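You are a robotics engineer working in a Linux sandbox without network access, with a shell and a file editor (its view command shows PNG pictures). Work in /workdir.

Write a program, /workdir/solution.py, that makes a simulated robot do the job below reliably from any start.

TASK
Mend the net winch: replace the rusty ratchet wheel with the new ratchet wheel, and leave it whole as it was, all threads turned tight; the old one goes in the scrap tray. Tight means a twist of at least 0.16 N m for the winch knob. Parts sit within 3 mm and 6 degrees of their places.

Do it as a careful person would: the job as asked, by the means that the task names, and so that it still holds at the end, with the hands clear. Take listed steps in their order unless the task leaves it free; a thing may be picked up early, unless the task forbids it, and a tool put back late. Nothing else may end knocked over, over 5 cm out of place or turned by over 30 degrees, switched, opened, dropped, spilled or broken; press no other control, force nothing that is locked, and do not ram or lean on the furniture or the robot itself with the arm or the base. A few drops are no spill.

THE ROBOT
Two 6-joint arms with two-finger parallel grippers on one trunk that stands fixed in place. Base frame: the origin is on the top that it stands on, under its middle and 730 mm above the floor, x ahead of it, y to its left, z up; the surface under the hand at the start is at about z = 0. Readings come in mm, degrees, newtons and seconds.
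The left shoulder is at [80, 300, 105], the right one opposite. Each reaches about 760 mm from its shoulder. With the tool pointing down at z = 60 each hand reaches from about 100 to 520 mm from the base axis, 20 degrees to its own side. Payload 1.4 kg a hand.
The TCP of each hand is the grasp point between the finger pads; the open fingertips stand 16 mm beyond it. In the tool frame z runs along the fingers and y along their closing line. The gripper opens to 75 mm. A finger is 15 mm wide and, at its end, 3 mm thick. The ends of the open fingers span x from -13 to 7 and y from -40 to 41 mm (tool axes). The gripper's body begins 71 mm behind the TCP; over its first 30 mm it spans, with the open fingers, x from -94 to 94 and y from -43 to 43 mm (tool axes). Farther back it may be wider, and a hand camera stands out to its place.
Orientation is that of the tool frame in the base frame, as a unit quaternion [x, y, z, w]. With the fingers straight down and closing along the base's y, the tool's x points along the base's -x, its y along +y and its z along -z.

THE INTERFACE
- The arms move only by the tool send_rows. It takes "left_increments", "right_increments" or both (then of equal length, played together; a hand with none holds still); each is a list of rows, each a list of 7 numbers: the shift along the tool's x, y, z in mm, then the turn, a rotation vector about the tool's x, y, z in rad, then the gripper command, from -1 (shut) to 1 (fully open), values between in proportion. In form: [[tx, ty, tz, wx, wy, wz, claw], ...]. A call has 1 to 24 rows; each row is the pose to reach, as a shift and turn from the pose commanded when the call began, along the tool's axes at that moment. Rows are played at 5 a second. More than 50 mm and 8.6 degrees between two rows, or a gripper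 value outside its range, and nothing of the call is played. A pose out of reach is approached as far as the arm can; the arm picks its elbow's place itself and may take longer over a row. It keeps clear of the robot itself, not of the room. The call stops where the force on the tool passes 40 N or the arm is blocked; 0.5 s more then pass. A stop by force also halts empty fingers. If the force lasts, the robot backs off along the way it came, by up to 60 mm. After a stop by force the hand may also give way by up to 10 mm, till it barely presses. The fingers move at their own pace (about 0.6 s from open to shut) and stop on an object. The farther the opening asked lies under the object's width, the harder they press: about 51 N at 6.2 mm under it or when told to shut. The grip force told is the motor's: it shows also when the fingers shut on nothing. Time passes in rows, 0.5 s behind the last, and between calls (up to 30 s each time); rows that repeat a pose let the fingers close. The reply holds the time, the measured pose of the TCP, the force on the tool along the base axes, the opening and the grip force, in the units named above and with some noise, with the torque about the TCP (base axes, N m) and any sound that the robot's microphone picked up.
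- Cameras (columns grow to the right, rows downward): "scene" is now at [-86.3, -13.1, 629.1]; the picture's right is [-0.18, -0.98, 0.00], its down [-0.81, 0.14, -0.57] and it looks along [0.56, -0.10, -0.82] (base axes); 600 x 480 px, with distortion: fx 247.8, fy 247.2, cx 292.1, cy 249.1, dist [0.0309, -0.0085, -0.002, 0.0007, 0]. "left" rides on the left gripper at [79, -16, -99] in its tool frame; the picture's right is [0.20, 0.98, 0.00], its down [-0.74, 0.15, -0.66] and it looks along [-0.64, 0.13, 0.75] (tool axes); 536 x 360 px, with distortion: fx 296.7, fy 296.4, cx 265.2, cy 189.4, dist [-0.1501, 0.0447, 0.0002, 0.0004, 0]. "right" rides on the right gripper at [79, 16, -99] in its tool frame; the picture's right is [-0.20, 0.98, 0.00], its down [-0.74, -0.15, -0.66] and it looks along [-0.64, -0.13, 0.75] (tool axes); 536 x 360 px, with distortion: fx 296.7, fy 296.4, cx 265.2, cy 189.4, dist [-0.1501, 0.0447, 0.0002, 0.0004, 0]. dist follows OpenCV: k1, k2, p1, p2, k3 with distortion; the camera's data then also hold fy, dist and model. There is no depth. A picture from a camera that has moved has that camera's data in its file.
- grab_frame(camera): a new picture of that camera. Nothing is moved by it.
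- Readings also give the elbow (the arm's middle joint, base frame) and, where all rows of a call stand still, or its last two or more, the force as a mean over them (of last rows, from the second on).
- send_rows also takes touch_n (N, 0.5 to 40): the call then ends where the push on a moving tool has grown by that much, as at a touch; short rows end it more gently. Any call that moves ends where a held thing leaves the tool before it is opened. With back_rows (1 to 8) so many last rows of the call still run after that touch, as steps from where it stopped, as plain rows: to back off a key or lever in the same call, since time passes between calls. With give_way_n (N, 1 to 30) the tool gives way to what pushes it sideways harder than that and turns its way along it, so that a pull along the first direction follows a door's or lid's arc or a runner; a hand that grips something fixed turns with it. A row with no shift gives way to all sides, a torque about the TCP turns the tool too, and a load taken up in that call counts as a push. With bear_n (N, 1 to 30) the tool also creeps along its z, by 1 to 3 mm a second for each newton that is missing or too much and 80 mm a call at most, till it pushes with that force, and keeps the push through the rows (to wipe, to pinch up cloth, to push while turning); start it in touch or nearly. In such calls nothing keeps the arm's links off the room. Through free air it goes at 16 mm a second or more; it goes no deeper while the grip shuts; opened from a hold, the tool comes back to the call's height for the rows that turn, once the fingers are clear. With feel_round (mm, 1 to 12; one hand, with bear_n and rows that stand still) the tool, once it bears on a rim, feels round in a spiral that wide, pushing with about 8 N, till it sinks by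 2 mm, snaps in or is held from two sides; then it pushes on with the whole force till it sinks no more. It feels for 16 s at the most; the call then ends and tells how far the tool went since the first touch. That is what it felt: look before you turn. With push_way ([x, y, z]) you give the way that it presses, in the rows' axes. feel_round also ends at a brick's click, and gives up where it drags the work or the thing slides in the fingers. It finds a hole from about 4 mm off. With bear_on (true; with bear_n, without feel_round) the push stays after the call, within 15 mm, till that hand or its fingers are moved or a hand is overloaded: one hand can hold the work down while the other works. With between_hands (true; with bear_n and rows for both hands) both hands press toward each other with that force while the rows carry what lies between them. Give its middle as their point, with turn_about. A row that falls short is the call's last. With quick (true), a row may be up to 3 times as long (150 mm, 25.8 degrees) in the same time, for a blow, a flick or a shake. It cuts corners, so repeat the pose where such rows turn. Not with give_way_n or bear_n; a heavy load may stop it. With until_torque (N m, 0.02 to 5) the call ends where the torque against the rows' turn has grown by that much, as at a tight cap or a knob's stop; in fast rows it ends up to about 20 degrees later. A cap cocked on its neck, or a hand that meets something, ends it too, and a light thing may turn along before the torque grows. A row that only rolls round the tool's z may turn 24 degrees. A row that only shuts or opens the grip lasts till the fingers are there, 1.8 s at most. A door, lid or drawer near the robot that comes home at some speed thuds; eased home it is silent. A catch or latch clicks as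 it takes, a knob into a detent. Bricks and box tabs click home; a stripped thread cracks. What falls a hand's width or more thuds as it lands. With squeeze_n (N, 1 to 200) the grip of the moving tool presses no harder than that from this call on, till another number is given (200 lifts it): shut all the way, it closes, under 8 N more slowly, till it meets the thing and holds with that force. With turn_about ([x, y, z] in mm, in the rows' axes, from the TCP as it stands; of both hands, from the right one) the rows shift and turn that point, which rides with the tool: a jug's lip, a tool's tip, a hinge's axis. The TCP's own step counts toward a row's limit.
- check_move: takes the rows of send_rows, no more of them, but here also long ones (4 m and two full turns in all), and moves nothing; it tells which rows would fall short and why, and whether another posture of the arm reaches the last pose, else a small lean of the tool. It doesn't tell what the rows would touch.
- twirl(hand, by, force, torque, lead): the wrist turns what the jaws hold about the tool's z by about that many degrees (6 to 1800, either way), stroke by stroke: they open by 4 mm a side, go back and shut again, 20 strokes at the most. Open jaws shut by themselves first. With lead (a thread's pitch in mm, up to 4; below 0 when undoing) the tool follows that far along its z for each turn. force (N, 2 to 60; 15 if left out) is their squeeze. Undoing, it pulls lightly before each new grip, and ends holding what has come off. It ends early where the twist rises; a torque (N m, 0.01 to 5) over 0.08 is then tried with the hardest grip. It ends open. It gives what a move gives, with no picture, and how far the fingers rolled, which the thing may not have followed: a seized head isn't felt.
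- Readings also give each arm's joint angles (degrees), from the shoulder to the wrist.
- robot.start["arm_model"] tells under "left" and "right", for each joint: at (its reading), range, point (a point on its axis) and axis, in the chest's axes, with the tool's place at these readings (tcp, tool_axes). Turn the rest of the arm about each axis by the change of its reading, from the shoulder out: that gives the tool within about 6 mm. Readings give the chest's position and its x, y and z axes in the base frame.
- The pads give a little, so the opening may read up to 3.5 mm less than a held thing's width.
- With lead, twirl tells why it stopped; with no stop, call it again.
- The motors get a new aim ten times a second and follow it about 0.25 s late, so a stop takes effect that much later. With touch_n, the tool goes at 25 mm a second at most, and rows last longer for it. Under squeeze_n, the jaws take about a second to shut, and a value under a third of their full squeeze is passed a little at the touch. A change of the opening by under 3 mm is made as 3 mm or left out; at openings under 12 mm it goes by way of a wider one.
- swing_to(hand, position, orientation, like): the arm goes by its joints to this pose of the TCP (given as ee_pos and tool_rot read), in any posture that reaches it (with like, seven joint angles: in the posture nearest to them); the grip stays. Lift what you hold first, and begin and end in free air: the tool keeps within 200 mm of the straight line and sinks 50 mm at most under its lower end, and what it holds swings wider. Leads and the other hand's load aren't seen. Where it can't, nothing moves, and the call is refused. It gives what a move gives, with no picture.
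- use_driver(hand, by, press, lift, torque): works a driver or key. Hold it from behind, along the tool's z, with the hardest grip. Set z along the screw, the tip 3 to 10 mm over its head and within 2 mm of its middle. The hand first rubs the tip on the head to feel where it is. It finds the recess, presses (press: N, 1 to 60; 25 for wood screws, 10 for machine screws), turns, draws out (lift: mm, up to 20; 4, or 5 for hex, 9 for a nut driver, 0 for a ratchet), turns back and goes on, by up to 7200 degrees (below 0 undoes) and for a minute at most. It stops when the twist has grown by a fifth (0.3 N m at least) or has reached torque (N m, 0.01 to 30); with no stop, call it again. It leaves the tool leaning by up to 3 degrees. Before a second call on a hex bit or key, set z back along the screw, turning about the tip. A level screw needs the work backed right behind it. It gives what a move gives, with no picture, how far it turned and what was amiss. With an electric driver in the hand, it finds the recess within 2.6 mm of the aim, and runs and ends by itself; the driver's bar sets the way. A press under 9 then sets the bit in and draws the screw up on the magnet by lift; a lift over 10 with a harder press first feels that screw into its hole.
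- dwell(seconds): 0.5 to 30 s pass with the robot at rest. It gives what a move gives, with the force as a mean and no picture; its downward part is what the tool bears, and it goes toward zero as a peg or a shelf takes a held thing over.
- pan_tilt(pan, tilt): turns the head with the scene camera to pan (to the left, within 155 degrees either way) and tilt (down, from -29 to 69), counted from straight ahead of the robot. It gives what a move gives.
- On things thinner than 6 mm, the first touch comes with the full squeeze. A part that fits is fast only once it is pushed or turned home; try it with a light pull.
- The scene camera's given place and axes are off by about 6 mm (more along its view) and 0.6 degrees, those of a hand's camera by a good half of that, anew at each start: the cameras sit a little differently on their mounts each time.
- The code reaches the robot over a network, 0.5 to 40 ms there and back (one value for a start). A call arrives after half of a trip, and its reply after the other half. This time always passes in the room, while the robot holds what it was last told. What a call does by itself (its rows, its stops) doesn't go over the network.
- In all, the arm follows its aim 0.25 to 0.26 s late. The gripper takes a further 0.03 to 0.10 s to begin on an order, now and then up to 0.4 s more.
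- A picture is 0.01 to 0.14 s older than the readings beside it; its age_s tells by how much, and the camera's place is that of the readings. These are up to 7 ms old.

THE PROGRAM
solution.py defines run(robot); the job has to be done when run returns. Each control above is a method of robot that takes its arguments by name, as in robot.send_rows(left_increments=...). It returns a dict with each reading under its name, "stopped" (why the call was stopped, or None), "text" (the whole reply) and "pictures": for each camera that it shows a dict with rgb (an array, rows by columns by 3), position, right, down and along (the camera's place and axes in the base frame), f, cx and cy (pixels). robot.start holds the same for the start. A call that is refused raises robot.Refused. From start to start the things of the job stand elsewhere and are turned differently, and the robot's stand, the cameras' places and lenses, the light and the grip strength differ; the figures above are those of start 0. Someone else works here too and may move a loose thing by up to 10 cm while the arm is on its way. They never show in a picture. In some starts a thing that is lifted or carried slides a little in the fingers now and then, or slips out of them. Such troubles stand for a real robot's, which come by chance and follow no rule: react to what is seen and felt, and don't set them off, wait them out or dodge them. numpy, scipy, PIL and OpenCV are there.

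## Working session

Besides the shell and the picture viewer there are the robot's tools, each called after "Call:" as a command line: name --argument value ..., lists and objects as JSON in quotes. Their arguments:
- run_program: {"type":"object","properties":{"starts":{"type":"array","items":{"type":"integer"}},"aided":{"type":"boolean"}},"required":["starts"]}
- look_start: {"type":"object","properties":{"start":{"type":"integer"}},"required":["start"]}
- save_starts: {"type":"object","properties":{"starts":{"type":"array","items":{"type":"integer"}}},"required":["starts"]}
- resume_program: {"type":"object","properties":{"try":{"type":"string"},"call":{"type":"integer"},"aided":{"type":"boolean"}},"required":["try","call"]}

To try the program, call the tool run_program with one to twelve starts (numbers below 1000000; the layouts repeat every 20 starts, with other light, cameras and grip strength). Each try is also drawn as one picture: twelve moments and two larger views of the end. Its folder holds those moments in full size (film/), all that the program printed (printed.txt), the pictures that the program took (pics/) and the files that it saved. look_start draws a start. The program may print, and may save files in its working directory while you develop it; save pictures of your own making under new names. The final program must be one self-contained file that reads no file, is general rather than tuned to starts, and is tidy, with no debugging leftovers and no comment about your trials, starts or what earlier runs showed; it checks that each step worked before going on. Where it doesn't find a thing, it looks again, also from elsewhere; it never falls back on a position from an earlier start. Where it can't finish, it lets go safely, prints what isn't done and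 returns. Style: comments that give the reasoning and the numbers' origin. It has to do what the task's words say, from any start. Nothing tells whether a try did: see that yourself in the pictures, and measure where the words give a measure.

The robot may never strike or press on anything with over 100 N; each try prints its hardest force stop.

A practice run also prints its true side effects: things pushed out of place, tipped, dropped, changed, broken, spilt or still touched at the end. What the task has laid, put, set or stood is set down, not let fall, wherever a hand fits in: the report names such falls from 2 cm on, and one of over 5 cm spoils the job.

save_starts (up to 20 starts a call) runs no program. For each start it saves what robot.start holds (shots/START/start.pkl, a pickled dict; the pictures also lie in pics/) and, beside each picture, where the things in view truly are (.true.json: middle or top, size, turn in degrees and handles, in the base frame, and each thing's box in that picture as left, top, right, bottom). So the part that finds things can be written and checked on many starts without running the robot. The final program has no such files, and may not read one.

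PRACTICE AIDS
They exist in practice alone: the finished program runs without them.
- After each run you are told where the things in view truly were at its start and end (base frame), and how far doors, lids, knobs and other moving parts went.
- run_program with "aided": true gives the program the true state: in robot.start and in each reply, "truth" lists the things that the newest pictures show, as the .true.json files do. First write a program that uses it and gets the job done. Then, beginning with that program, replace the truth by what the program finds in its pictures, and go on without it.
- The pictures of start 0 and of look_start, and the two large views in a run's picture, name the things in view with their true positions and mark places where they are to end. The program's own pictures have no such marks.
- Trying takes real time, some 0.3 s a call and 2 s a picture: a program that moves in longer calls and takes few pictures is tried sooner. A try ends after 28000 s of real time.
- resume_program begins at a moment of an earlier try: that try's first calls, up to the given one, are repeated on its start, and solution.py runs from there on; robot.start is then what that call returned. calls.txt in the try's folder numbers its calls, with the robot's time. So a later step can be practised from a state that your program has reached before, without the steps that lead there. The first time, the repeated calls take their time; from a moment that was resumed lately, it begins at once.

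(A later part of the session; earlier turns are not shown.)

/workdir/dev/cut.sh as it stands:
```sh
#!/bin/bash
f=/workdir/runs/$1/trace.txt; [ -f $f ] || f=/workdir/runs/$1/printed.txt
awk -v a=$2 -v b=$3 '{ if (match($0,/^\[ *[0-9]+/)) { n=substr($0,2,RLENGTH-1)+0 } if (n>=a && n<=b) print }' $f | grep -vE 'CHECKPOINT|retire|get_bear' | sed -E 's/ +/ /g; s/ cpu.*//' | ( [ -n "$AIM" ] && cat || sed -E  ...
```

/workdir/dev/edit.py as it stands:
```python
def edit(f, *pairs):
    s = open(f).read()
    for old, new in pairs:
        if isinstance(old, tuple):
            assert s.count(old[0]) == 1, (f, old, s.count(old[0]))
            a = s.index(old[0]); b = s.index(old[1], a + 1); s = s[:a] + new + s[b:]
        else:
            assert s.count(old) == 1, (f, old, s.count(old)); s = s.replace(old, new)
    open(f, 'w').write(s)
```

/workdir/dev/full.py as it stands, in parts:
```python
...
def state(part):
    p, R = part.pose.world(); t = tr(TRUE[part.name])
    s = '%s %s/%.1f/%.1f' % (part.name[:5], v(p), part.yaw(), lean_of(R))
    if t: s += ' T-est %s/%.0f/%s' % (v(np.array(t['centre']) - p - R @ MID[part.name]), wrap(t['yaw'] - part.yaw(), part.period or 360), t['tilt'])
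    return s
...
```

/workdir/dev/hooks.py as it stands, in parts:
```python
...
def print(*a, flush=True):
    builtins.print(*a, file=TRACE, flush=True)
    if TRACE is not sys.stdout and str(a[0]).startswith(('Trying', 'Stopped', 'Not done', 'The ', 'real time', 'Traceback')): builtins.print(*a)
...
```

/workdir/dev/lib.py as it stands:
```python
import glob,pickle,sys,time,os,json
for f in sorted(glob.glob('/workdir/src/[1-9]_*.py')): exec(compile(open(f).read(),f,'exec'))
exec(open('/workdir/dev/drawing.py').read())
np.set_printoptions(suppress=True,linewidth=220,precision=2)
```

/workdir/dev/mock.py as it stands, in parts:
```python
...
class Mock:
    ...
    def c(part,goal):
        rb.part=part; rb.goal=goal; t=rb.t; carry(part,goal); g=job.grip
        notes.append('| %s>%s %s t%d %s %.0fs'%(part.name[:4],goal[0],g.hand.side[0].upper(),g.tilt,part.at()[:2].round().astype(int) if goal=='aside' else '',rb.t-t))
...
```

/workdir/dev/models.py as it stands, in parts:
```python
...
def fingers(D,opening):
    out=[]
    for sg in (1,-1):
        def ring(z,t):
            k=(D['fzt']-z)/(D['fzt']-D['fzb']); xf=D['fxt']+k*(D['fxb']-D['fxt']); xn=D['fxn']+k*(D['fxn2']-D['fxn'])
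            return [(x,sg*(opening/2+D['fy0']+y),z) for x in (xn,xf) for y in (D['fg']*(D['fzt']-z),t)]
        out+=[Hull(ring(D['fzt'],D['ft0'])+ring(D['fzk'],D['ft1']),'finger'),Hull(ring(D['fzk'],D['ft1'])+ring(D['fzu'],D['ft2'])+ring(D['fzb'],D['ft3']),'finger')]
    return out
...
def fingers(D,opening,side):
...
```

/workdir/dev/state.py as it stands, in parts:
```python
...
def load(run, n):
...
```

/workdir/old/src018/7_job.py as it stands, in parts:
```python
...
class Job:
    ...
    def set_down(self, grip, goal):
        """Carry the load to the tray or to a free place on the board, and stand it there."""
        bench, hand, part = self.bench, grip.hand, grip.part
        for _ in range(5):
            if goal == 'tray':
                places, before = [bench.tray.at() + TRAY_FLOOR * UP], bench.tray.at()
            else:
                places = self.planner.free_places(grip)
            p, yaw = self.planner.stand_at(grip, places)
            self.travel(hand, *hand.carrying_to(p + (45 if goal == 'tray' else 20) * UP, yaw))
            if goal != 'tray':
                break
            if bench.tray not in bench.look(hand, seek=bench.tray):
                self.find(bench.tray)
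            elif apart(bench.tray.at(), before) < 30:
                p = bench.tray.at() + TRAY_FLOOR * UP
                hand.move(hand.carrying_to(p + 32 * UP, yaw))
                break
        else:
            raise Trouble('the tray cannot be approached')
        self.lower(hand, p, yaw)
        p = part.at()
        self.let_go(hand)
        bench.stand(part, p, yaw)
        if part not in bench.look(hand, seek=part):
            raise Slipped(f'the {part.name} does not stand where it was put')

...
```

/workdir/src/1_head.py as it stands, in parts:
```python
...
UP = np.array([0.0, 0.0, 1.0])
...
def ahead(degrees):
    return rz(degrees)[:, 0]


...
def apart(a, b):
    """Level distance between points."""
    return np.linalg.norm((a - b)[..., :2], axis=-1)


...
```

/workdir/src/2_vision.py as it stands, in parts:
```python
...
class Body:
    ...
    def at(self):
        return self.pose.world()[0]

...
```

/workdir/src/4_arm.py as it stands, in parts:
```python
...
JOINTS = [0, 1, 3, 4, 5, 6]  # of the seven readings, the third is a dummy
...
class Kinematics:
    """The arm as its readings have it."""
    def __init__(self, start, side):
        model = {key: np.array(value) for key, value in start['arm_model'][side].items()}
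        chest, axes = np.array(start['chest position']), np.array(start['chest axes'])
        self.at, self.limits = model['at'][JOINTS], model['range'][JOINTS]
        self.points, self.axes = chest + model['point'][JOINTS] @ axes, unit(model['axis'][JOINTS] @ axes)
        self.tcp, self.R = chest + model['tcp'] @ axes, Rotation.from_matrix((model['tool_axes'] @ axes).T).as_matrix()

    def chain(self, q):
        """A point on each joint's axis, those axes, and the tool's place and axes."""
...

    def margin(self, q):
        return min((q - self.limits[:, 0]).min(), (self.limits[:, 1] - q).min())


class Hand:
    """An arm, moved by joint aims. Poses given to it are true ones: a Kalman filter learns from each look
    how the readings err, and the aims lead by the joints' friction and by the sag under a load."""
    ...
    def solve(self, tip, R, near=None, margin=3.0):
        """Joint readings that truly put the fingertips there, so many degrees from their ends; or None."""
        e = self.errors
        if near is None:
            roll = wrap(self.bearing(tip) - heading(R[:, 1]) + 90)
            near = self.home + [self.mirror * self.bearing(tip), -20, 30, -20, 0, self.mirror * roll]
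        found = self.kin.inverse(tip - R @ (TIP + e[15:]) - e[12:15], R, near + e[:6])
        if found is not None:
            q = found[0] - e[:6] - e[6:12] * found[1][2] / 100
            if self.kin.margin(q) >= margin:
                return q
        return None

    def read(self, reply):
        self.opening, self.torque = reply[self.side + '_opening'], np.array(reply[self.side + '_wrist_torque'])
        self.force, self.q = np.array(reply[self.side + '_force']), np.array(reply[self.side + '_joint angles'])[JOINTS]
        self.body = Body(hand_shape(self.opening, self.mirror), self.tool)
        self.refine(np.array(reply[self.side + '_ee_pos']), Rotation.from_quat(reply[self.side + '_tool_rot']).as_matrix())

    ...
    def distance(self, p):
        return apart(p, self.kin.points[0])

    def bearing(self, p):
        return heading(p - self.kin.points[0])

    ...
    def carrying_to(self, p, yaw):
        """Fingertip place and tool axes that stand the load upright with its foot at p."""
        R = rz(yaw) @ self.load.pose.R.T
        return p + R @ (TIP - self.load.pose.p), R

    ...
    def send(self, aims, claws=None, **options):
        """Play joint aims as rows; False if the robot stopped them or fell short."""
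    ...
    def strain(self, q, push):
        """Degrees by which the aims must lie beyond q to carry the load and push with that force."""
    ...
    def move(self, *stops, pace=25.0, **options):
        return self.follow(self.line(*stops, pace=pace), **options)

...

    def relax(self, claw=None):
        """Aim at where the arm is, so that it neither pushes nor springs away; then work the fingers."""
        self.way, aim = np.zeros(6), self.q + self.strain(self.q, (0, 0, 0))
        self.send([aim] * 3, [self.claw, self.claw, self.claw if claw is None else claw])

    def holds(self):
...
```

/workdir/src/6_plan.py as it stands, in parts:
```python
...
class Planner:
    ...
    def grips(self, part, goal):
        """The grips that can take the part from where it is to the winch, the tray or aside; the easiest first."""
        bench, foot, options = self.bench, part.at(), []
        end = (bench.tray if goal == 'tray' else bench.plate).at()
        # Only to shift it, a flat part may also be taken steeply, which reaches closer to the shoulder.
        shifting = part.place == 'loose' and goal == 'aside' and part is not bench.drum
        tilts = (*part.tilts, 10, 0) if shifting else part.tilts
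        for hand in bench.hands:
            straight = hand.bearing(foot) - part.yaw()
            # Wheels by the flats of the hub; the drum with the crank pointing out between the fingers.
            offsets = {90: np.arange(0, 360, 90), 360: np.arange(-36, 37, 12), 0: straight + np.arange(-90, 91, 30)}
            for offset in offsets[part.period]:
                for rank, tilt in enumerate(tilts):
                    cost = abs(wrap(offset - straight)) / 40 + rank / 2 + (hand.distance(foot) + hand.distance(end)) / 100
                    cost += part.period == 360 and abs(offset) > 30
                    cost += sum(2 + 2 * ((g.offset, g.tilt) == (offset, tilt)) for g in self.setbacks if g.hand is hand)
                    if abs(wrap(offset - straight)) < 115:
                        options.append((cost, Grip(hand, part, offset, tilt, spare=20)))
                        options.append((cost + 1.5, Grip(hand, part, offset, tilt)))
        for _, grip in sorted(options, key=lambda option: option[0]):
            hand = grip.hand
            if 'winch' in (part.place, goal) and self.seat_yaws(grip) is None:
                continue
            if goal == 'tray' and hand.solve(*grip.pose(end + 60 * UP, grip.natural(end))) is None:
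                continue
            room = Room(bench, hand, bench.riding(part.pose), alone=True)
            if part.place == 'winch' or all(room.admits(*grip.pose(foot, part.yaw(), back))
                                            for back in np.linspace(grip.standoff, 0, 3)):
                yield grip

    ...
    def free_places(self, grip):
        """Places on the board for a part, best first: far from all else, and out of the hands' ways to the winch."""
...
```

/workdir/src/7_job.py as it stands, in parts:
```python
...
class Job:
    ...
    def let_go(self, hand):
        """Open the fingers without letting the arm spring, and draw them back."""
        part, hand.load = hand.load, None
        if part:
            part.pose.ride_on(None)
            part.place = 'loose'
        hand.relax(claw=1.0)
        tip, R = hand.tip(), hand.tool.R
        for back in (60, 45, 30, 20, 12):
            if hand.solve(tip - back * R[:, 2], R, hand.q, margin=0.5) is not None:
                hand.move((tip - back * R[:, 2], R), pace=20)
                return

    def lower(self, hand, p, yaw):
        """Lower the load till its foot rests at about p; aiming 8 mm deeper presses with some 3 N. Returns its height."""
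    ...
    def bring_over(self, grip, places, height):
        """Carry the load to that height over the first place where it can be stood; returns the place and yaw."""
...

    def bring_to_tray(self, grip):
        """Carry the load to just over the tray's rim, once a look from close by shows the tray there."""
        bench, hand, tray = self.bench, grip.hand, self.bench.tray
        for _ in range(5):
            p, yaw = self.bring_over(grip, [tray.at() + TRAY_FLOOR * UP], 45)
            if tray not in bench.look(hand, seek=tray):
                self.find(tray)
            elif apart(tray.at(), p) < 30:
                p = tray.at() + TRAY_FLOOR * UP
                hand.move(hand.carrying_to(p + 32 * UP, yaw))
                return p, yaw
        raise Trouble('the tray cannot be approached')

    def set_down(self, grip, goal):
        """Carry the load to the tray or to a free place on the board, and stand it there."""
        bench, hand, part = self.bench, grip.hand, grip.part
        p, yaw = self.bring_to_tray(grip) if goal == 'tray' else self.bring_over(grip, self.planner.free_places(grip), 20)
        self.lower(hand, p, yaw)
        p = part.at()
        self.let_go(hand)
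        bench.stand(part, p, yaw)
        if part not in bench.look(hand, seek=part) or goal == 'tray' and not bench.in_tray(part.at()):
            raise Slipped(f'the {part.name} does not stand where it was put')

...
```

```bash
cd /workdir && dev/cut.sh 022_start1 94 128 230 | grep -v "stops so far" | grep -vE "^\[[ 0-9]+s\] (winch|new w)"; python3 - <<'EOF'
import pickle, numpy as np
np.set_printoptions(suppress=True, precision=2, linewidth=200)
log = pickle.load(open('runs/022_start1/log.pkl','rb'))
for n, name, kw, r in log:
    if 100 <= n <= 106 and name != 'grab_frame':
        print(n, name, {k: (np.round(v,2).tolist() if 'incr' in k else v) for k,v in kw.items()})
        print('   ', {k: v for k, v in r.items() if k.startswith(('right_j','right_el', 'right_ee','clock','stop','text'))})
EOF
```

```text
[ 94 163s] LOOK l d(0.8 0.3 -0.0) r(-0.3 -0.1 0.3) winch:0.39 rusty:0.40
[ 94 163s] rusty (242.8 117.0 15.1)/-45.0/0.0 T-est (-1.8 1.0 -0.5)/-0/0
[ 94 163s] achieve new wheel winch
[ 94 163s] carry new wheel winch
[ 94 163s] take new wheel winch
[ 94 163s] approach new wheel winch
[ 94 163s] reach_for new wheel winch
[ 94 163s] travel left (277.6 401.3 160.0) .
[ 96 167s] . travel l tip (276.4 402.3 160.3) F (-4 -1 -4) T (-0.01 -0.08 0.00) o 74.8 
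[ 96 167s] travel right (263.9 -325.1 81.4) . [[(264.1 -332.5 66.9),.],[(264.3 -339.9 52.4),.],[(264.4 -347.2 37.9),.]]
[ 98 170s] . travel r tip (266.6 -322.9 81.2) F (3 -1 1) T (0.09 0.03 0.06) o 74.6 
[ 99 170s] LOOK r d(0.4 0.2 0.6) r(-0.0 0.0 -0.2) new w:0.48
[ 99 170s] reach_for new wheel winch
[ 99 170s] travel right (242.0 -342.8 81.3) . [[(248.9 -345.2 66.9),.],[(255.9 -347.7 52.4),.],[(262.9 -350.1 37.9),.]]
[101 173s] . travel r tip (241.9 -342.0 82.2) F (2 2 2) T (-0.04 0.08 -0.04) o 74.6 
[102 173s] LOOK r d(-0.3 0.5 -0.4) r(0.0 0.2 -0.0) new w:0.42
 [103] NOTE right hand out of reach, approached as far as the arm can : row 2 (row 2: the arm would meet the robot's body; short by 6.0 mm and 0.0 degrees)
[104 175s] . move r tip (249.9 -344.6 60.8) F (1 2 1) T (0.00 0.15 -0.06) o 74.6 
[105 175s] LOOK r d(-0.0 0.2 -0.2) r(-0.1 -0.1 0.0) new w:0.43
 [106] NOTE right hand out of reach, approached as far as the arm can : row 2 (row 2: the arm would meet the robot's body; short by 12.0 mm and 0.0 degrees)
[107 178s] . move r tip (255.3 -345.5 54.1) F (1 2 1) T (0.00 0.27 -0.12) o 74.6 
[107 178s] let_go right
[108 179s] . relax r tip (255.3 -345.1 54.1) F (-1 0 1) T (0.00 0.23 -0.03) o 74.6 
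[109 180s] . move r tip (230.9 -335.7 106.2) F (1 -1 -3) T (0.04 -0.04 0.04) o 74.6 
[109 180s] approach new wheel winch
[109 180s] reach_for new wheel winch
[109 180s] travel right (240.8 -344.6 81.4) . [[(247.8 -347.0 66.9),.],[(254.7 -349.4 52.4),.],[(261.7 -351.9 37.9),.]]
[111 181s] . travel r tip (239.0 -342.6 77.5) F (1 2 2) T (0.05 0.09 -0.04) o 74.6 
[112 181s] LOOK r d(0.2 0.6 -0.1) r(0.1 -0.1 -0.1) new w:0.43
 [113] NOTE right hand out of reach, approached as far as the arm can : row 2 (row 2: the arm would meet the robot's body; short by 8.0 mm and 0.0 degrees)
[114 183s] . move r tip (249.8 -345.6 63.3) F (0 3 -1) T (-0.02 0.05 -0.12) o 74.6 
[115 183s] LOOK r d(0.1 0.1 0.3) r(-0.2 -0.1 -0.1) new w:0.43
 [116] NOTE right hand out of reach, approached as far as the arm can : row 2 (row 2: the arm would meet the robot's body; short by 12.0 mm and 0.0 degrees)
[117 186s] . move r tip (256.0 -348.7 58.7) F (-1 2 -1) T (-0.03 0.19 -0.10) o 74.6 
[117 186s] let_go right
[118 187s] . relax r tip (256.0 -348.7 58.7) F (-1 2 0) T (-0.07 0.13 -0.15) o 74.6 
[119 188s] . move r tip (229.2 -342.0 113.2) F (-1 -2 -3) T (0.02 -0.05 0.11) o 74.6 
[119 188s] approach new wheel winch
[119 188s] reach_for new wheel winch
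[119 188s] travel right (257.2 -377.9 81.4) . [[(259.7 -370.9 66.9),.],[(262.1 -364.0 52.4),.],[(264.6 -357.0 37.9),.]]
[121 192s] . travel r tip (256.6 -379.3 82.2) F (-1 4 -2) T (-0.11 0.03 -0.04) o 74.6 
[122 192s] LOOK r d(-1.7 1.7 0.9) r(0.1 -0.2 0.7) winch:0.42 new w:0.44
[123 193s] . move r tip (259.5 -366.0 54.4) F (0 -2 2) T (-0.07 0.05 0.07) o 74.6 
[124 193s] LOOK r d(-0.5 0.1 0.7) r(-0.0 -0.1 -0.0) winch:0.42 new w:0.43
[125 196s] . move r tip (264.9 -348.3 23.5) F (-0 -2 2) T (-0.06 0.06 0.05) o 74.6 
[126 197s] . shut r tip (265.2 -348.2 22.2) F (-1 -1 0) T (0.00 -0.01 0.08) o 21.6 
[127 198s] . move r tip (264.4 -347.4 45.3) F (-0 -1 -6) T (-0.02 -0.07 0.02) o 21.6 new w (263.3 -349.9 34.0)/71.4/1.1 T-est (-2.5 1.0 -0.4)/-0/1
[127 198s] put_on Grip(right new wheel off 0 tilt 27)
[127 198s] thread_on Grip(right new wheel off 0 tilt 27) 76.6
[127 198s] travel right (288.2 -114.7 158.3) .
100 check_move {'right_increments': [[1.8, -5.47, -1.85, -0.02, 0.05, -0.12, 1.0], [2.54, -10.96, -1.33, -0.06, 0.09, -0.22, 1.0], [2.74, -15.93, -0.6, -0.11, 0.12, -0.33, 1.0], [2.36, -20.35, 0.39, -0.16, 0.14, -0.43, 1.0], [1.43, -24.15, 1.72, -0.21, 0.15, -0.54, 1.0], [-0.06, -27.29, 3.39, -0.27, 0.15, -0.64, 1.0], [-2.1, -29.7, 5.4, -0.34, 0.14, -0.75, 1.0], [-4.68, -31.33, 7.69, -0.4, 0.13, -0.85, 1.0], [-7.78, -32.13, 10.2, -0.47, 0.1, -0.96, 1.0], [-11.41, -32.07, 12.82, -0.53, 0.06, -1.07, 1.0], [-11.41, -32.07, 12.82, -0.53, 0.06, -1.07, 1.0], [-6.24, -25.27, 26.36, -0.53, 0.06, -1.07, 1.0], [-1.09, -18.46, 39.86, -0.53, 0.06, -1.06, 1.0], [4.03, -11.66, 53.31, -0.53, 0.06, -1.06, 1.0], [9.12, -4.86, 66.72, -0.53, 0.06, -1.06, 1.0]]}
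    {'stopped': None, 'text': 'every row is in reach'}
101 send_rows {'right_increments': [[2.92, -5.91, 0.06, -0.03, 0.06, -0.12, 1.0], [3.68, -11.3, 0.55, -0.06, 0.1, -0.22, 1.0], [3.87, -16.18, 1.25, -0.11, 0.12, -0.32, 1.0], [3.49, -20.5, 2.24, -0.16, 0.14, -0.43, 1.0], [2.54, -24.22, 3.56, -0.22, 0.15, -0.53, 1.0], [1.03, -27.28, 5.23, -0.28, 0.16, -0.64, 1.0], [-1.03, -29.61, 7.25, -0.34, 0.15, -0.74, 1.0], [-3.64, -31.16, 9.55, -0.41, 0.13, -0.85, 1.0], [-6.78, -31.88, 12.06, -0.47, 0.1, -0.96, 1.0], [-10.46, -31.75, 14.68, -0.54, 0.06, -1.06, 1.0], [-10.46, -31.75, 14.68, -0.54, 0.06, -1.06, 1.0]]}
    {'stopped': None, 'clock': 173.0, 'right_ee_pos': [231.7, -337.1, 88.6], 'right_joint angles': [-8.5, -35.0, 0.0, 137.6, 54.3, 97.2, 12.5], 'right_elbow': [-69.9, -280.1, 320.8]}
103 send_rows {'right_increments': [[1.13, -0.59, 16.81, 0.0, 0.02, -0.0, 1.0], [1.1, -1.6, 31.8, 0.0, 0.02, -0.01, 1.0], [1.1, -1.6, 31.8, 0.0, 0.02, -0.01, 1.0]]}
    {'stopped': None, 'clock': 174.5, 'right_ee_pos': [239.0, -340.3, 67.6], 'right_joint angles': [-10.1, -32.3, 0.0, 141.1, 48.4, 95.8, 11.2], 'right_elbow': [-59.1, -279.0, 327.9]}
104 swing_to {'hand': 'right', 'position': [239.17629985278901, -340.7856267119811, 67.23606379304076], 'like': [-10.197724628658593, -32.112166930804044, 0.0, 141.0725310099999, 48.403145431675235, 95.77777969314607, 11.00591300561072], 'orientation': [0.18990072599187235, 0.9607762487813636, -0.048067251880264054, 0.19630652903571602]}
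    {'stopped': None, 'clock': 175.2, 'right_ee_pos': [239.6, -339.8, 67.9], 'right_joint angles': [-10.1, -32.3, 0.0, 141.1, 48.3, 95.6, 11.2], 'right_elbow': [-59.1, -279.0, 327.9]}
106 send_rows {'right_increments': [[1.42, -1.51, 14.65, 0.0, 0.0, -0.01, 1.0], [0.83, -1.85, 25.02, 0.01, 0.0, -0.02, 1.0], [-0.07, -3.85, 35.4, 0.02, -0.0, -0.02, 1.0], [-0.68, -4.19, 45.7, 0.02, -0.01, -0.02, 1.0], [-0.68, -4.19, 45.7, 0.02, -0.01, -0.02, 1.0]]}
    {'stopped': None, 'clock': 176.8, 'right_ee_pos': [244.6, -341.0, 61.3], 'right_joint angles': [-10.5, -30.9, 0.0, 142.0, 45.9, 95.2, 11.1], 'right_elbow': [-54.2, -279.1, 332.0]}
```

```bash
cd /workdir && cat > /tmp/body.py <<'EOF'
exec(open('/workdir/dev/state.py').read())
print = builtins.print
rows = []
for d in sorted(glob.glob('/workdir/runs/02[012]_*')) + sorted(glob.glob('/workdir/runs/01[89]_*')):
    if not os.path.exists(d + '/log.pkl'): continue
    log = pickle.load(open(d + '/log.pkl', 'rb'))
    kin = {s: Kinematics(log[0][3], s) for s in ('left', 'right')}
    for n, name, kw, r in log[1:]:
        if name != 'send_rows': continue
        s = 'left' if 'left_increments' in kw else 'right'
        q = np.array(r[s + '_joint angles'])[JOINTS]
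        pts, ax, p, R = kin[s].chain(q)
        notes = ' '.join(str(v) for k, v in r.items() if 'out of reach' in k)
        rows.append(('body' in notes, os.path.basename(d), n, q, [(round(float(apart(x, pts[0]))), round(x[2])) for x in (pts[3], pts[4], pts[5], p - 180 * R[:, 2])]))
for r in rows:
    if r[0]: print(*r)
ok = sorted([r for r in rows if not r[0]], key=lambda r: np.hypot(r[4][0][0], max(r[4][0][1] - 130, 0)))
for r in ok[:25]: print(*r)
EOF
python3 /tmp/body.py
```

```text
True 021_start1 104 [-10.2 -32.6 140.8  48.8  95.5  10.6] [(129, 308), (195, 255), (172, 207), (114, 235)]
True 021_start1 107 [-10.2 -31.2 141.5  46.9  95.3  10.8] [(134, 302), (199, 249), (176, 201), (118, 229)]
True 021_start35 124 [-11.3 -31.1 140.4  43.6  88.6  -3.5] [(135, 307), (204, 259), (185, 209), (123, 233)]
True 021_start35 152 [-12.  -33.1 137.8  48.9  88.5  -3.3] [(128, 322), (196, 273), (177, 224), (116, 248)]
True 021_start35 155 [-12.1 -33.1 137.8  48.7  88.6  -3.3] [(128, 322), (197, 273), (177, 224), (116, 248)]
True 021_start35 172 [-11.7 -31.3 143.2  38.9  88.5  -3.9] [(133, 295), (203, 249), (186, 199), (124, 221)]
True 022_start1 103 [-10.1 -32.3 141.1  48.4  95.8  11.2] [(130, 306), (195, 253), (173, 205), (115, 233)]
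True 022_start1 106 [-10.5 -30.9 142.   45.9  95.2  11.1] [(135, 299), (200, 247), (177, 199), (119, 226)]
True 022_start1 113 [ -9.8 -32.6 140.6  48.9  96.   10.7] [(129, 309), (195, 256), (172, 208), (114, 235)]
True 022_start1 116 [-10.7 -31.5 141.4  46.3  95.6  10.4] [(133, 303), (199, 251), (177, 203), (118, 230)]
True 022_start43 93 [ 31.7 -30.9 135.6  54.   88.9  -3.5] [(137, 327), (200, 273), (176, 226), (118, 255)]
False 021_start1 111 [-11.5 -26.7 147.5  34.1  94.9   7.8] [(143, 267), (210, 217), (189, 168), (129, 193)]
False 021_start1 112 [-11.5 -26.7 147.5  34.1  95.    8. ] [(143, 267), (210, 217), (189, 168), (129, 193)]
False 021_start1 110 [-11.6 -26.2 147.4  35.4  94.8   7.6] [(144, 266), (210, 214), (187, 166), (128, 193)]
False 021_start29 122 [-32.7 -32.4 146.6  60.7  64.2 -84.4] [(127, 282), (172, 212), (137, 177), (137, 201)]
False 021_start29 121 [-32.8 -32.4 146.5  60.9  64.1 -85. ] [(127, 283), (172, 212), (137, 177), (138, 202)]
False 021_start20 121 [ -5.  -27.4 146.8  45.  107.   36.3] [(141, 271), (199, 211), (171, 168), (129, 196)]
False 021_start20 122 [ -4.9 -27.5 146.9  45.4 106.9  36.3] [(141, 271), (199, 210), (170, 167), (128, 196)]
False 021_start20 123 [ -4.9 -27.5 146.9  45.4 107.   36.2] [(141, 271), (199, 210), (170, 167), (128, 196)]
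False 021_start1 109 [-11.5 -26.3 147.1  37.   95.   10. ] [(144, 268), (209, 214), (185, 167), (127, 195)]
False 021_start20 120 [ -4.7 -27.3 146.6  45.1 107.5  36.8] [(142, 272), (200, 211), (171, 168), (130, 196)]
False 021_start35 170 [-11.5 -25.5 146.7  30.3  88.3  -3.6] [(147, 268), (217, 221), (199, 172), (137, 194)]
False 021_start35 171 [-11.5 -25.5 146.6  30.5  88.4  -3.6] [(147, 268), (217, 222), (199, 172), (137, 194)]
False 021_start35 157 [-11.6 -26.  146.3  33.   88.5  -3. ] [(146, 270), (215, 222), (195, 173), (134, 197)]
False 021_start35 88 [ 30.1 -24.8 146.4  30.2  72.7 -26.9] [(149, 267), (219, 221), (200, 172), (148, 190)]
False 018_start15 113 [ 29.1 -24.5 146.7  28.7  71.  -27.6] [(150, 266), (220, 220), (202, 172), (150, 188)]
False 018_start15 114 [ 28.9 -24.5 146.6  28.7  71.  -27.6] [(150, 266), (220, 221), (203, 172), (151, 188)]
False 021_start35 158 [-11.4 -24.8 146.3  30.5  87.9  -3.5] [(149, 268), (219, 221), (201, 171), (139, 194)]
False 021_start35 159 [-11.2 -24.8 146.3  30.1  87.8  -3.8] [(149, 268), (220, 221), (202, 172), (140, 194)]
False 021_start35 160 [-11.3 -24.8 146.3  30.1  87.8  -4. ] [(149, 268), (220, 221), (202, 172), (140, 194)]
False 021_start35 87 [ 29.8 -24.7 146.4  30.3  72.5 -26.9] [(150, 267), (219, 220), (200, 172), (148, 190)]
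False 021_start35 225 [-10.4 -25.5 146.1  30.3  88.6  -3.3] [(148, 270), (218, 225), (201, 175), (139, 196)]
False 021_start35 226 [-10.4 -25.3 146.1  30.8  88.6  -3. ] [(148, 270), (218, 223), (200, 174), (138, 196)]
False 021_start35 237 [-10.4 -25.3 146.   31.6  88.7  -3.7] [(148, 270), (218, 223), (199, 173), (138, 196)]
False 022_start48 97 [ 36.4 -25.5 146.1  37.6  99.2  20.9] [(148, 270), (212, 216), (188, 169), (134, 196)]
False 022_start48 98 [ 35.9 -25.5 146.1  37.2  98.7  20.4] [(148, 270), (212, 217), (189, 169), (134, 197)]
```

```bash
cd /workdir && python3 - <<'EOF'
s = open('/tmp/body.py').read()
s = s.replace("[(round(float(apart(x, pts[0]))), round(x[2])) for x in (pts[3], pts[4], pts[5], p - 180 * R[:, 2])]", "(lambda c: (round(float(np.linalg.norm(c - pts[1]))), round(float(apart(c, pts[0]))), round(c[2]), np.round(pts[0]), np.round(pts[1])))(p + R @ [86, 16 * (1 if s == 'right' else -1), -104])")
s = s.replace("np.hypot(r[4][0][0], max(r[4][0][1] - 130, 0))", "r[4][0]")
open('/tmp/body2.py', 'w').write(s)
EOF
python3 /tmp/body2.py
```

```text
True 021_start1 104 [-10.2 -32.6 140.8  48.8  95.5  10.6] (65, 77, 130, array([  60., -300.,   64.]), array([  80., -304.,  105.]))
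True 021_start1 107 [-10.2 -31.2 141.5  46.9  95.3  10.8] (66, 81, 125, array([  60., -300.,   64.]), array([  80., -304.,  105.]))
True 021_start35 124 [-11.3 -31.1 140.4  43.6  88.6  -3.5] (65, 81, 126, array([  60., -300.,   64.]), array([  80., -304.,  105.]))
True 021_start35 152 [-12.  -33.1 137.8  48.9  88.5  -3.3] (64, 72, 142, array([  60., -300.,   64.]), array([  80., -304.,  105.]))
True 021_start35 155 [-12.1 -33.1 137.8  48.7  88.6  -3.3] (65, 73, 142, array([  60., -300.,   64.]), array([  80., -304.,  105.]))
True 021_start35 172 [-11.7 -31.3 143.2  38.9  88.5  -3.9] (66, 85, 112, array([  60., -300.,   64.]), array([  80., -304.,  105.]))
True 022_start1 103 [-10.1 -32.3 141.1  48.4  95.8  11.2] (65, 78, 129, array([  60., -300.,   64.]), array([  80., -304.,  105.]))
True 022_start1 106 [-10.5 -30.9 142.   45.9  95.2  11.1] (67, 82, 122, array([  60., -300.,   64.]), array([  80., -304.,  105.]))
True 022_start1 113 [ -9.8 -32.6 140.6  48.9  96.   10.7] (65, 77, 131, array([  60., -300.,   64.]), array([  80., -304.,  105.]))
True 022_start1 116 [-10.7 -31.5 141.4  46.3  95.6  10.4] (67, 82, 125, array([  60., -300.,   64.]), array([  80., -304.,  105.]))
True 022_start43 93 [ 31.7 -30.9 135.6  54.   88.9  -3.5] (66, 65, 153, array([  60., -300.,   64.]), array([  77., -289.,  105.]))
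False 021_start35 279 [-11.8 -35.7 138.2  48.7  88.9  -3.6] (63, 70, 143, array([  60., -300.,   64.]), array([  80., -304.,  105.]))
False 021_start35 150 [-11.9 -33.6 137.3  50.3  88.6  -3.3] (64, 69, 145, array([  60., -300.,   64.]), array([  80., -304.,  105.]))
False 021_start35 239 [-10.8 -35.1 137.7  49.2  88.6  -4.3] (64, 70, 144, array([  60., -300.,   64.]), array([  80., -304.,  105.]))
False 021_start35 211 [-11.4 -34.6 138.   48.2  88.   -3.3] (65, 73, 142, array([  60., -300.,   64.]), array([  80., -304.,  105.]))
False 022_start43 96 [ 28.2 -31.5 136.1  53.1  83.6 -14.6] (65, 67, 150, array([  60., -300.,   64.]), array([  78., -290.,  105.]))
False 022_start43 98 [ 29.5 -26.4 140.1  44.7  83.4 -15.3] (65, 82, 122, array([  60., -300.,   64.]), array([  77., -290.,  105.]))
False 021_start35 142 [-10.7 -34.6 138.3  46.7  89.   -3.5] (66, 76, 139, array([  60., -300.,   64.]), array([  80., -304.,  105.]))
False 022_start1 111 [ -9.2 -34.5 138.   54.3  96.5  10.7] (66, 68, 146, array([  60., -300.,   64.]), array([  80., -303.,  105.]))
False 022_start1 108 [-10.4 -30.9 142.   45.9  95.2  11.2] (67, 83, 122, array([  60., -300.,   64.]), array([  80., -304.,  105.]))
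False 022_start1 118 [-11.  -31.6 141.4  46.2  95.5  10.4] (67, 82, 125, array([  60., -300.,   64.]), array([  80., -304.,  105.]))
False 021_start35 114 [-12.  -33.7 137.3  48.1  88.1  -4.4] (68, 75, 143, array([  60., -300.,   64.]), array([  80., -304.,  105.]))
False 021_start35 122 [-11.5 -33.4 136.4  50.4  88.4  -3. ] (68, 72, 148, array([  60., -300.,   64.]), array([  80., -304.,  105.]))
False 021_start35 219 [-11.4 -33.7 136.2  50.4  88.3  -3.5] (69, 72, 149, array([  60., -300.,   64.]), array([  80., -304.,  105.]))
False 021_start35 221 [-10.9 -29.8 140.5  41.9  88.3  -3.2] (69, 86, 123, array([  60., -300.,   64.]), array([  80., -304.,  105.]))
False 018_start12 89 [ 35.2 -31.7 137.4  48.7  86.4  -0.8] (69, 77, 143, array([ 60., 300.,  64.]), array([ 76., 289., 105.]))
False 018_start7 83 [ 12.8 -34.2 138.5  46.7  87.3   0.6] (69, 79, 140, array([ 60., 300.,  64.]), array([ 79., 295., 105.]))
False 021_start1 102 [ -8.6 -35.3 137.7  54.2  97.2  12.3] (70, 72, 148, array([  60., -300.,   64.]), array([  80., -303.,  105.]))
False 022_start1 101 [ -8.5 -35.  137.6  54.3  97.2  12.5] (70, 72, 148, array([  60., -300.,   64.]), array([  80., -303.,  105.]))
False 022_start44 89 [ 42.2 -38.5 137.8  53.3  94.5  10.9] (70, 70, 150, array([  60., -300.,   64.]), array([  75., -287.,  105.]))
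False 021_start1 109 [-11.5 -26.3 147.1  37.   95.   10. ] (71, 87, 91, array([  60., -300.,   64.]), array([  80., -304.,  105.]))
False 021_start1 110 [-11.6 -26.2 147.4  35.4  94.8   7.6] (71, 87, 88, array([  60., -300.,   64.]), array([  80., -304.,  105.]))
False 021_start27 86 [ 12.1 -33.  137.7  47.1  87.5   0.1] (71, 80, 141, array([ 60., 300.,  64.]), array([ 79., 296., 105.]))
False 021_start22 72 [  6.5 -32.1 136.3  48.   87.6  -5.5] (72, 80, 145, array([ 60., 300.,  64.]), array([ 80., 298., 105.]))
False 021_start35 157 [-11.6 -26.  146.3  33.   88.5  -3. ] (73, 91, 90, array([  60., -300.,   64.]), array([  80., -304.,  105.]))
False 021_start1 113 [-11.3 -26.5 141.9  41.7  95.6   8.8] (74, 92, 113, array([  60., -300.,   64.]), array([  80., -304.,  105.]))
```

```bash
cd /workdir && python3 - <<'EOF'
exec(open('/workdir/dev/edit.py').read())
edit('src/4_arm.py',
 ('''        self.tcp, self.R = chest + model['tcp'] @ axes, Rotation.from_matrix((model['tool_axes'] @ axes).T).as_matrix()
''', '''        self.tcp, self.R = chest + model['tcp'] @ axes, Rotation.from_matrix((model['tool_axes'] @ axes).T).as_matrix()
        self.camera = np.array([86, 16 if side == 'right' else -16, -104])  # the middle of its housing, in tool axes
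'''),
 ('''    def margin(self, q):
        return min((q - self.limits[:, 0]).min(), (self.limits[:, 1] - q).min())
''', '''    def margin(self, q):
        """Degrees to the nearest end of a joint or, if fewer, mm till the camera is stopped short of the shoulder."""
        points, _, p, R = self.chain(q)
        room = np.linalg.norm(p + R @ self.camera - points[1]) - 64
        return min((q - self.limits[:, 0]).min(), (self.limits[:, 1] - q).min(), room)
'''),
 ('''        """Joint readings that truly put the fingertips there, so many degrees from their ends; or None."""''',
  '''        """Joint readings that truly put the fingertips there, with that margin to the arm's limits; or None."""'''),
 ('''    def relax(self, claw=None):
        """Aim at where the arm is, so that it neither pushes nor springs away; then work the fingers."""
        self.way, aim = np.zeros(6), self.q + self.strain(self.q, (0, 0, 0))
        self.send([aim] * 3, [self.claw, self.claw, self.claw if claw is None else claw])
''', '''    def release(self):
        """Aim at where the arm is, so that it neither pushes nor springs away; then open the fingers."""
        self.way, aim = np.zeros(6), self.q + self.strain(self.q, (0, 0, 0))
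        if not self.send([aim] * 3, [self.claw, self.claw, 1.0]):
            self.send([self.aim])
'''))
edit('src/6_plan.py', ("cost += sum(2 + 2 * ((g.offset", "cost += sum(2 + 4 * ((g.offset"))
edit('src/7_job.py',
 ("hand.relax(claw=1.0)", "hand.release()"),
 ('''    def bring_to_tray(self, grip):
        """Carry the load to just over the tray's rim, once a look from close by shows the tray there."""''',
  '''    def put_in_tray(self, grip):
        """Carry the load to the tray's floor, once a look from close by shows the tray there; returns its yaw."""'''),
 ('''                hand.move(hand.carrying_to(p + 32 * UP, yaw))
                return p, yaw
''', '''                hand.move(hand.carrying_to(p + 32 * UP, yaw))
                hand.move(hand.carrying_to(p - 2 * UP, yaw), pace=7, free=False)  # a firm press shifts the light tray
                return yaw
'''),
 ('''        p, yaw = self.bring_to_tray(grip) if goal == 'tray' else self.bring_over(grip, self.planner.free_places(grip), 20)
        self.lower(hand, p, yaw)
        p = part.at()
''', '''        if goal == 'tray':
            yaw = self.put_in_tray(grip)
        else:
            p, yaw = self.bring_over(grip, self.planner.free_places(grip), 20)
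            self.lower(hand, p, yaw)
        p = part.at()
'''))
EOF
grep -n "relax" src/* dev/mock.py dev/mc.py; cat dev/mock.py; cat dev/mc.py
```

```text
# kinematic dry run: ideal arms with joint friction, no pictures
exec(open('/workdir/dev/lib.py').read())
import traceback
class Mock:
    class Refused(Exception): pass
    def __init__(s,st):
        s.start=st; s.kin={k:Kinematics(st,k) for k in ('left','right')}; s.t=0; s.n=0; s.pics=0
        s.q={k:np.array(st[k+'_joint angles'])[JOINTS] for k in s.kin}; s.aim=None; s.open={k:75. for k in s.kin}; s.worst=(99,)
    def send_rows(s,quick=False,**kw):
        s.n+=1; s.t+=0.5
        for k in s.kin:
            rows=kw.get(k+'_increments')
            if rows is None: continue
            h=s.job.bench.hands[k=='right']; kin=s.kin[k]; p0,R0,_=kin.forward(h.aim); aim=h.aim; lp,lR=p0,R0
            assert 1<=len(rows)<=24
            room=Room(s.job.bench,h,[p for p in (s.job.bench.known()) if p in s.ignore()])
            for r in rows:
                p,R=p0+R0@r[:3],R0@rotvec(r[3:6]); m=3 if quick else 1
                assert np.linalg.norm(p-lp)<=50*m and np.degrees(np.linalg.norm(logrot(lR.T@R)))<=8.6*m,'row too long'
                lp,lR=p,R; aim=kin.inverse(p,R,aim)[0]; a=aim-h.strain(s.q[k],0*UP)+h.sag
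                s.q[k]=np.clip(s.q[k],a-FRICTION,a+FRICTION); s.t+=0.2
                o=37.5*(r[6]+1); s.open[k]=max(o,s.part.width)
                c=room.clearance(s.q[k]); s.worst=min(s.worst,(round(float(c),1),s.n,k,s.part.name,''.join(f.name[:6]+'>' for f in traceback.extract_stack()[-7:-2])))
        out={'stopped':None}
        for k,kin in s.kin.items():
            p,R,_=kin.forward(s.q[k]); q=np.zeros(7); q[JOINTS]=s.q[k]
            out.update({k+'_ee_pos':p,k+'_tool_rot':Rotation.from_matrix(R).as_quat(),k+'_joint angles':q,k+'_opening':s.open[k],k+'_force':[0,0,0],k+'_wrist_torque':[0,0,0]})
        return out
    def ignore(s):
        names={f.name for f in traceback.extract_stack()}; B=s.job.bench
        if 'travel' in names: return []
        return B.riding(s.part.pose)+(B.riding(B.plate.pose) if names&{'take_off','put_on'} or s.part.place=='winch' else [])
    def check_move(s,**kw):
        (k,rows),=kw.items(); h=s.job.bench.hands[k[0]=='r']; p0,R0,_=h.kin.forward(h.aim)
        for r in rows:
            c=p0+R0@r[:3]+R0@rotvec(r[3:6])@[86,16*h.mirror,-104]
            if h.distance(c)<85 and c[2]<160: return {'text':'short'}
        return {'text':'every row is in reach'}
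def layout(s):
    T={}
    for c in ('left','right','scene'): T.update({t['name']:t for t in json.load(open(f'/workdir/shots/{s}/pics/000_{c}.true.json'))['things']})
    if 'scrap tray' not in T: T['scrap tray']=dict(centre=T['winch scrap']['top'],yaw=T['winch scrap']['yaw'])
    return {k:(np.array(T[n]['centre'],float),T[m]['yaw']) for k,n,m in (('plate','winch knob','winch plate'),('tray','scrap tray','scrap tray'),('new','new ratchet wheel','new ratchet wheel'),('board','winch repair board','winch repair board'))}
def dry(s,L,verbose=False,victim=None,rng=None):
    st=pickle.load(open(f'/workdir/shots/{s}/start.pkl','rb')); rb=Mock(st); job=rb.job=Job(rb); B=job.bench; notes=[]; moved=[]
    def survey():
        B.board.pose.p,B.board.pose.R=L['board'][0]*[1,1,0],rz(L['board'][1]+90)
        for p in (B.old,B.drum,B.crank,B.knob): B.seat(p)
        for k in ('plate','tray','new'): B.stand(getattr(B,k),*L[k])
    def look(*hands,seek=None):
        for h in hands: h.looks+=1; rb.pics+=1
        if victim and seek is getattr(B,victim) and not moved and seek.place=='loose' and (rb.goal=='winch' or victim=='tray'):
            p0=seek.at()
            for _ in range(200):
                B.stand(seek,p0+rng.uniform(60,100)*ahead(rng.uniform(0,360)),seek.yaw())
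                mine=np.vstack([b.cloud() for b in B.riding(seek.pose)]); rest=np.vstack([b.cloud() for b in B.known() if b not in B.riding(seek.pose) and b.place!='hand'])
                if cdist(mine[:,:2],rest[:,:2]).min()>15 and B.inset(seek.at())>seek.radius*0.5 and not (victim!='tray' and B.in_tray(seek.at())): break
            else: B.stand(seek,p0,seek.yaw())
            moved.append(seek.at()); notes.append('MOVED %s yaw %.0f'%(seek.at()[:2].round(),seek.yaw()))
        if len(hands)==2: notes.append('eyes%.0f'%abs(wrap(heading(hands[0].tool.R[:,1])-heading(hands[1].tool.R[:,1]))))
        return set(B.known())
    B.survey,B.look,B.look_at_turns=survey,look,look
    lower=job.lower
    def low(hand,p,yaw): hand.move(hand.carrying_to(p,yaw),pace=7,free=False); return p[2]
    job.lower=low; job.tighten=lambda g: True
    carry=job.carry
    def c(part,goal):
        rb.part=part; rb.goal=goal; t=rb.t; carry(part,goal); g=job.grip
        notes.append('| %s>%s %s t%d %s %.0fs'%(part.name[:4],goal[0],g.hand.side[0].upper(),g.tilt,part.at()[:2].round().astype(int) if goal=='aside' else '',rb.t-t))
    job.achieve=c; t0=time.time(); rb.part=B.knob
    try: job.work(list(range(6))); [job.retire(h) for h in B.hands]; res='ok'
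    except Trouble as e:
        res='FAIL '+str(e)
        if verbose: traceback.print_exc()
    last=None; out=[]
    for n in notes:
        if n!=last: out.append(n)
        last=n
    if victim and res=='ok' and rb.worst[0]>-2: return True
    print(s,victim,res,'%.0fs %d calls %d pics cpu %.0f'%(rb.t,rb.n,rb.pics,time.time()-t0),rb.worst,'\n    ',' '.join(out),flush=True)
    return res=='ok'
if __name__=='__main__':
    for s in map(int,sys.argv[1:] or range(20)): dry(s,layout(s),len(sys.argv)>1)
exec(open('/workdir/dev/mock.py').read().split("if __name__")[0])
rng=np.random.default_rng(int(sys.argv[1]))
for victim in sys.argv[2:]:
    print(victim, sum(dry(s,layout(s),victim=victim,rng=rng) for s in range(20)), 'of 20')
```

```bash
cd /workdir && python3 - <<'EOF'
exec(open('/workdir/dev/edit.py').read())
edit('dev/mock.py', ("if h.distance(c)<85 and c[2]<160:", "if np.linalg.norm(c-(h.kin.points[0]*[1,1,0]+20*ahead(h.bearing(c))+105*UP))<63:"))
EOF
nproc; (python3 dev/mock.py > /tmp/mock.txt 2>&1 &  python3 dev/mc.py 1 new > /tmp/mc1.txt 2>&1 & python3 dev/mc.py 2 drum > /tmp/mc2.txt 2>&1 & python3 dev/mc.py 3 knob > /tmp/mc3.txt 2>&1 & python3 dev/mc.py 4 tray > /tmp/mc4.txt 2>&1 & wait); grep -c " ok " /tmp/mock.txt; grep -A1 FAIL /tmp/mock.txt; cat /tmp/mc?.txt | cut -c1-260
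```

```text
2
20
0 None ok 304s 137 calls 48 pics cpu 5 (8.9, 46, 'left', 'drum', 'carry>set_do>low>move>follow>') 
     | knob>a R t12 [ 399 -219] 100s | drum>a L t36 [432 162] 19s | rust>t L t27  17s eyes136 | new >w R t27  32s eyes124 | drum>w L t36  33s eyes104 | knob>w R t12  103s
1 None ok 300s 134 calls 47 pics cpu 5 (9.0, 34, 'right', 'knob', 'carry>set_do>low>move>follow>') 
     | knob>a R t12 [ 408 -265] 98s | drum>a L t36 [388  35] 18s | rust>t L t27  16s eyes138 | new >w R t27  32s eyes119 | drum>w L t36  33s eyes101 | knob>w R t12  100s
2 None ok 280s 116 calls 48 pics cpu 4 (9.0, 25, 'left', 'knob', 'carry>set_do>low>move>follow>') 
     | knob>a L t12 [217  39] 91s | drum>a L t36 [437 199] 14s | rust>t L t27  17s eyes68 | new >w R t27  32s eyes131 | drum>w L t36  33s eyes93 | knob>w L t12  91s
3 None ok 284s 116 calls 48 pics cpu 5 (7.4, 26, 'left', 'knob', 'c>carry>set_do>let_go>relax>') 
     | knob>a L t12 [458  68] 92s | drum>a L t36 [442 169] 14s | rust>t L t27  16s eyes58 | new >w R t27  34s eyes125 | drum>w L t36  33s eyes97 | knob>w L t12  91s
4 None ok 293s 135 calls 48 pics cpu 4 (4.5, 81, 'left', 'drum', 'work>c>carry>move>follow>') 
     | knob>a L t12 [452 133] 99s | drum>a L t36 [411 212] 14s | rust>t L t27  15s eyes85 | new >w R t27  32s eyes124 | drum>w L t36  33s eyes99 | knob>w L t12  97s
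5 None ok 285s 116 calls 48 pics cpu 4 (4.5, 71, 'left', 'drum', 'work>c>carry>move>follow>') 
     | knob>a L t12 [413  82] 92s | drum>a L t36 [411 182] 14s | rust>t L t27  15s eyes126 | new >w R t27  34s eyes123 | drum>w L t36  33s eyes107 | knob>w L t12  93s
6 None ok 290s 123 calls 51 pics cpu 5 (7.3, 38, 'left', 'drum', 'carry>set_do>low>move>follow>') 
     | knob>a L t18 [218   1] 99s | drum>a L t36 [438 141] 14s | rust>t L t27  15s eyes84 | new >w R t27  31s eyes117 | drum>w L t36  32s eyes91 | knob>w L t18  96s
7 None ok 298s 135 calls 48 pics cpu 4 (9.0, 35, 'left', 'knob', 'carry>set_do>low>move>follow>') 
     | knob>a L t12 [418  50] 99s | drum>a L t36 [426 170] 14s | rust>t L t27  17s eyes126 | new >w R t27  34s eyes117 | drum>w L t36  33s eyes107 | knob>w L t12  97s
8 None ok 299s 125 calls 51 pics cpu 5 (8.8, 40, 'left', 'drum', 'carry>set_do>low>move>follow>') 
     | knob>a R t24 [ 398 -215] 99s | drum>a L t36 [438 145] 20s | rust>t L t27  15s eyes91 | new >w R t27  30s eyes129 | drum>w L t36  32s eyes87 | knob>w R t24  101s
9 None ok 300s 134 calls 47 pics cpu 5 (4.4, 81, 'left', 'drum', 'work>c>carry>move>follow>') 
     | knob>a R t12 [ 398 -205] 98s | drum>a L t36 [418 -45] 18s | rust>t L t27  16s eyes134 | new >w R t27  31s eyes116 | drum>w L t36  34s eyes113 | knob>w R t12  100s
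10 None ok 295s 135 calls 48 pics cpu 5 (8.9, 44, 'left', 'drum', 'carry>set_do>low>move>follow>') 
     | knob>a L t12 [430  20] 99s | drum>a L t36 [428 140] 15s | rust>t L t27  15s eyes128 | new >w R t27  33s eyes134 | drum>w L t36  33s eyes105 | knob>w L t12  97s
11 None ok 291s 120 calls 50 pics cpu 4 (7.4, 27, 'left', 'knob', 'carry>set_do>low>move>follow>') 
     | knob>a L t18 [457  10] 96s | drum>a L t36 [445 131] 15s | rust>t L t27  15s eyes130 | new >w R t27  34s eyes123 | drum>w L t36  32s eyes97 | knob>w L t18  96s
12 None ok 307s 137 calls 48 pics cpu 4 (9.0, 35, 'right', 'knob', 'carry>set_do>low>move>follow>') 
     | knob>a R t12 [ 367 -130] 100s | drum>a L t36 [387  50] 19s | rust>t L t27  17s eyes121 | new >w R t27  32s eyes117 | drum>w L t36  33s eyes122 | knob>w R t12  103s
13 None ok 293s 135 calls 48 pics cpu 4 (9.0, 35, 'left', 'knob', 'carry>set_do>low>move>follow>') 
     | knob>a L t12 [216  -3] 99s | drum>a L t36 [439 173] 14s | rust>t L t27  16s eyes67 | new >w R t27  33s eyes91 | drum>w L t36  31s eyes93 | knob>w L t12  97s
14 None ok 291s 129 calls 46 pics cpu 4 (8.8, 43, 'right', 'drum', 'carry>set_do>low>move>follow>') 
     | knob>a R t12 [ 411 -309] 98s | drum>a R t36 [ 426 -449] 16s | rust>t R t27  16s eyes96 | new >w R t27  29s eyes70 | drum>w R t36  32s eyes97 | knob>w R t12  96s
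15 None ok 296s 134 calls 47 pics cpu 4 (9.0, 34, 'right', 'knob', 'carry>set_do>low>move>follow>') 
     | knob>a R t12 [ 402 -345] 98s | drum>a L t36 [389  35] 18s | rust>t L t33  16s eyes55 | new >w R t27  31s eyes123 | drum>w L t36  31s eyes91 | knob>w R t12  100s
16 None ok 289s 118 calls 48 pics cpu 4 (8.9, 36, 'left', 'drum', 'carry>set_do>low>move>follow>') 
     | knob>a R t12 [ 405 -179] 92s | drum>a L t36 [441 140] 19s | rust>t L t27  15s eyes134 | new >w R t27  30s eyes127 | drum>w L t36  32s eyes105 | knob>w R t12  97s
17 None ok 292s 135 calls 48 pics cpu 4 (8.9, 44, 'left', 'drum', 'carry>set_do>low>move>follow>') 
     | knob>a L t12 [451 102] 99s | drum>a L t36 [437 222] 15s | rust>t L t27  15s eyes128 | new >w R t27  31s eyes123 | drum>w L t36  33s eyes95 | knob>w L t12  97s
18 None ok 292s 123 calls 51 pics cpu 4 (8.8, 38, 'left', 'drum', 'carry>set_do>low>move>follow>') 
     | knob>a L t18 [210  28] 99s | drum>a L t36 [441 193] 16s | rust>t L t27  15s eyes75 | new >w R t27  31s eyes118 | drum>w L t30  33s eyes85 | knob>w L t18  96s
19 None ok 298s 125 calls 51 pics cpu 5 (6.2, 76, 'left', 'drum', 'work>c>carry>move>follow>') 
     | knob>a R t18 [ 398 -223] 99s | drum>a L t36 [438 137] 20s | rust>t L t27  15s eyes88 | new >w R t27  31s eyes130 | drum>w L t30  31s eyes86 | knob>w R t18  100s
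new 20 of 20
2 drum ok 283s 117 calls 49 pics cpu 14 (-7.5, 72, 'left', 'drum', 'work>c>carry>move>follow>') 
     | knob>a L t12 [217  39] 91s | drum>a L t36 [437 199] 14s | rust>t L t27  17s eyes68 | new >w R t27  32s MOVED [466. 269.] yaw -39 eyes131 | drum>w L t36  34s eyes93 | knob>w L t12  92s
5 drum ok 285s 117 calls 49 pics cpu 14 (-5.3, 72, 'left', 'drum', 'work>c>carry>move>follow>') 
     | knob>a L t12 [413  82] 92s | drum>a L t36 [411 182] 14s | rust>t L t27  15s eyes126 | new >w R t27  34s MOVED [439. 243.] yaw -7 eyes91 | drum>w L t36  33s eyes107 | knob>w L t12  94s
6 drum ok 291s 124 calls 52 pics cpu 14 (-20.9, 76, 'left', 'drum', 'work>c>carry>move>follow>') 
     | knob>a L t18 [218   1] 99s | drum>a L t36 [438 141] 14s | rust>t L t27  15s eyes84 | new >w R t27  31s MOVED [468.  88.] yaw -23 eyes117 | drum>w L t36  33s eyes91 | knob>w L t18  96s
11 drum ok 292s 121 calls 51 pics cpu 13 (-5.5, 74, 'left', 'drum', 'work>c>carry>move>follow>') 
     | knob>a L t18 [457  10] 96s | drum>a L t36 [445 131] 15s | rust>t L t27  16s eyes130 | new >w R t27  34s MOVED [473.  77.] yaw -48 eyes123 | drum>w L t36  33s eyes97 | knob>w L t18  96s
drum 20 of 20
knob 20 of 20
tray 20 of 20
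```

```bash
cd /workdir; ls /tmp/mc?.txt; grep -c " ok " /tmp/mock.txt; grep -n "def release\|def put_in_tray\|room = np.linalg\|wall=" src/*; awk 'length > 120 {print FILENAME": "FNR": "length}' src/*
```

```text
/tmp/mc0.txt
/tmp/mc1.txt
/tmp/mc2.txt
/tmp/mc3.txt
/tmp/mc4.txt
20
src/2_vision.py:7:               screw=(95, 95, 95), brass=(120, 100, 50), bright=(150, 150, 152), wall=(170, 168, 160),
src/4_arm.py:59:        room = np.linalg.norm(p + R @ self.camera - points[1]) - 64
src/4_arm.py:296:    def release(self):
src/7_job.py:180:    def put_in_tray(self, grip):
src/4_arm.py: 116: 123
src/5_bench.py: 13: 121
src/5_bench.py: 270: 123
src/6_plan.py: 57: 127
src/6_plan.py: 76: 128
src/6_plan.py: 165: 122
src/6_plan.py: 200: 123
src/7_job.py: 85: 121
src/7_job.py: 129: 121
src/7_job.py: 163: 122
```

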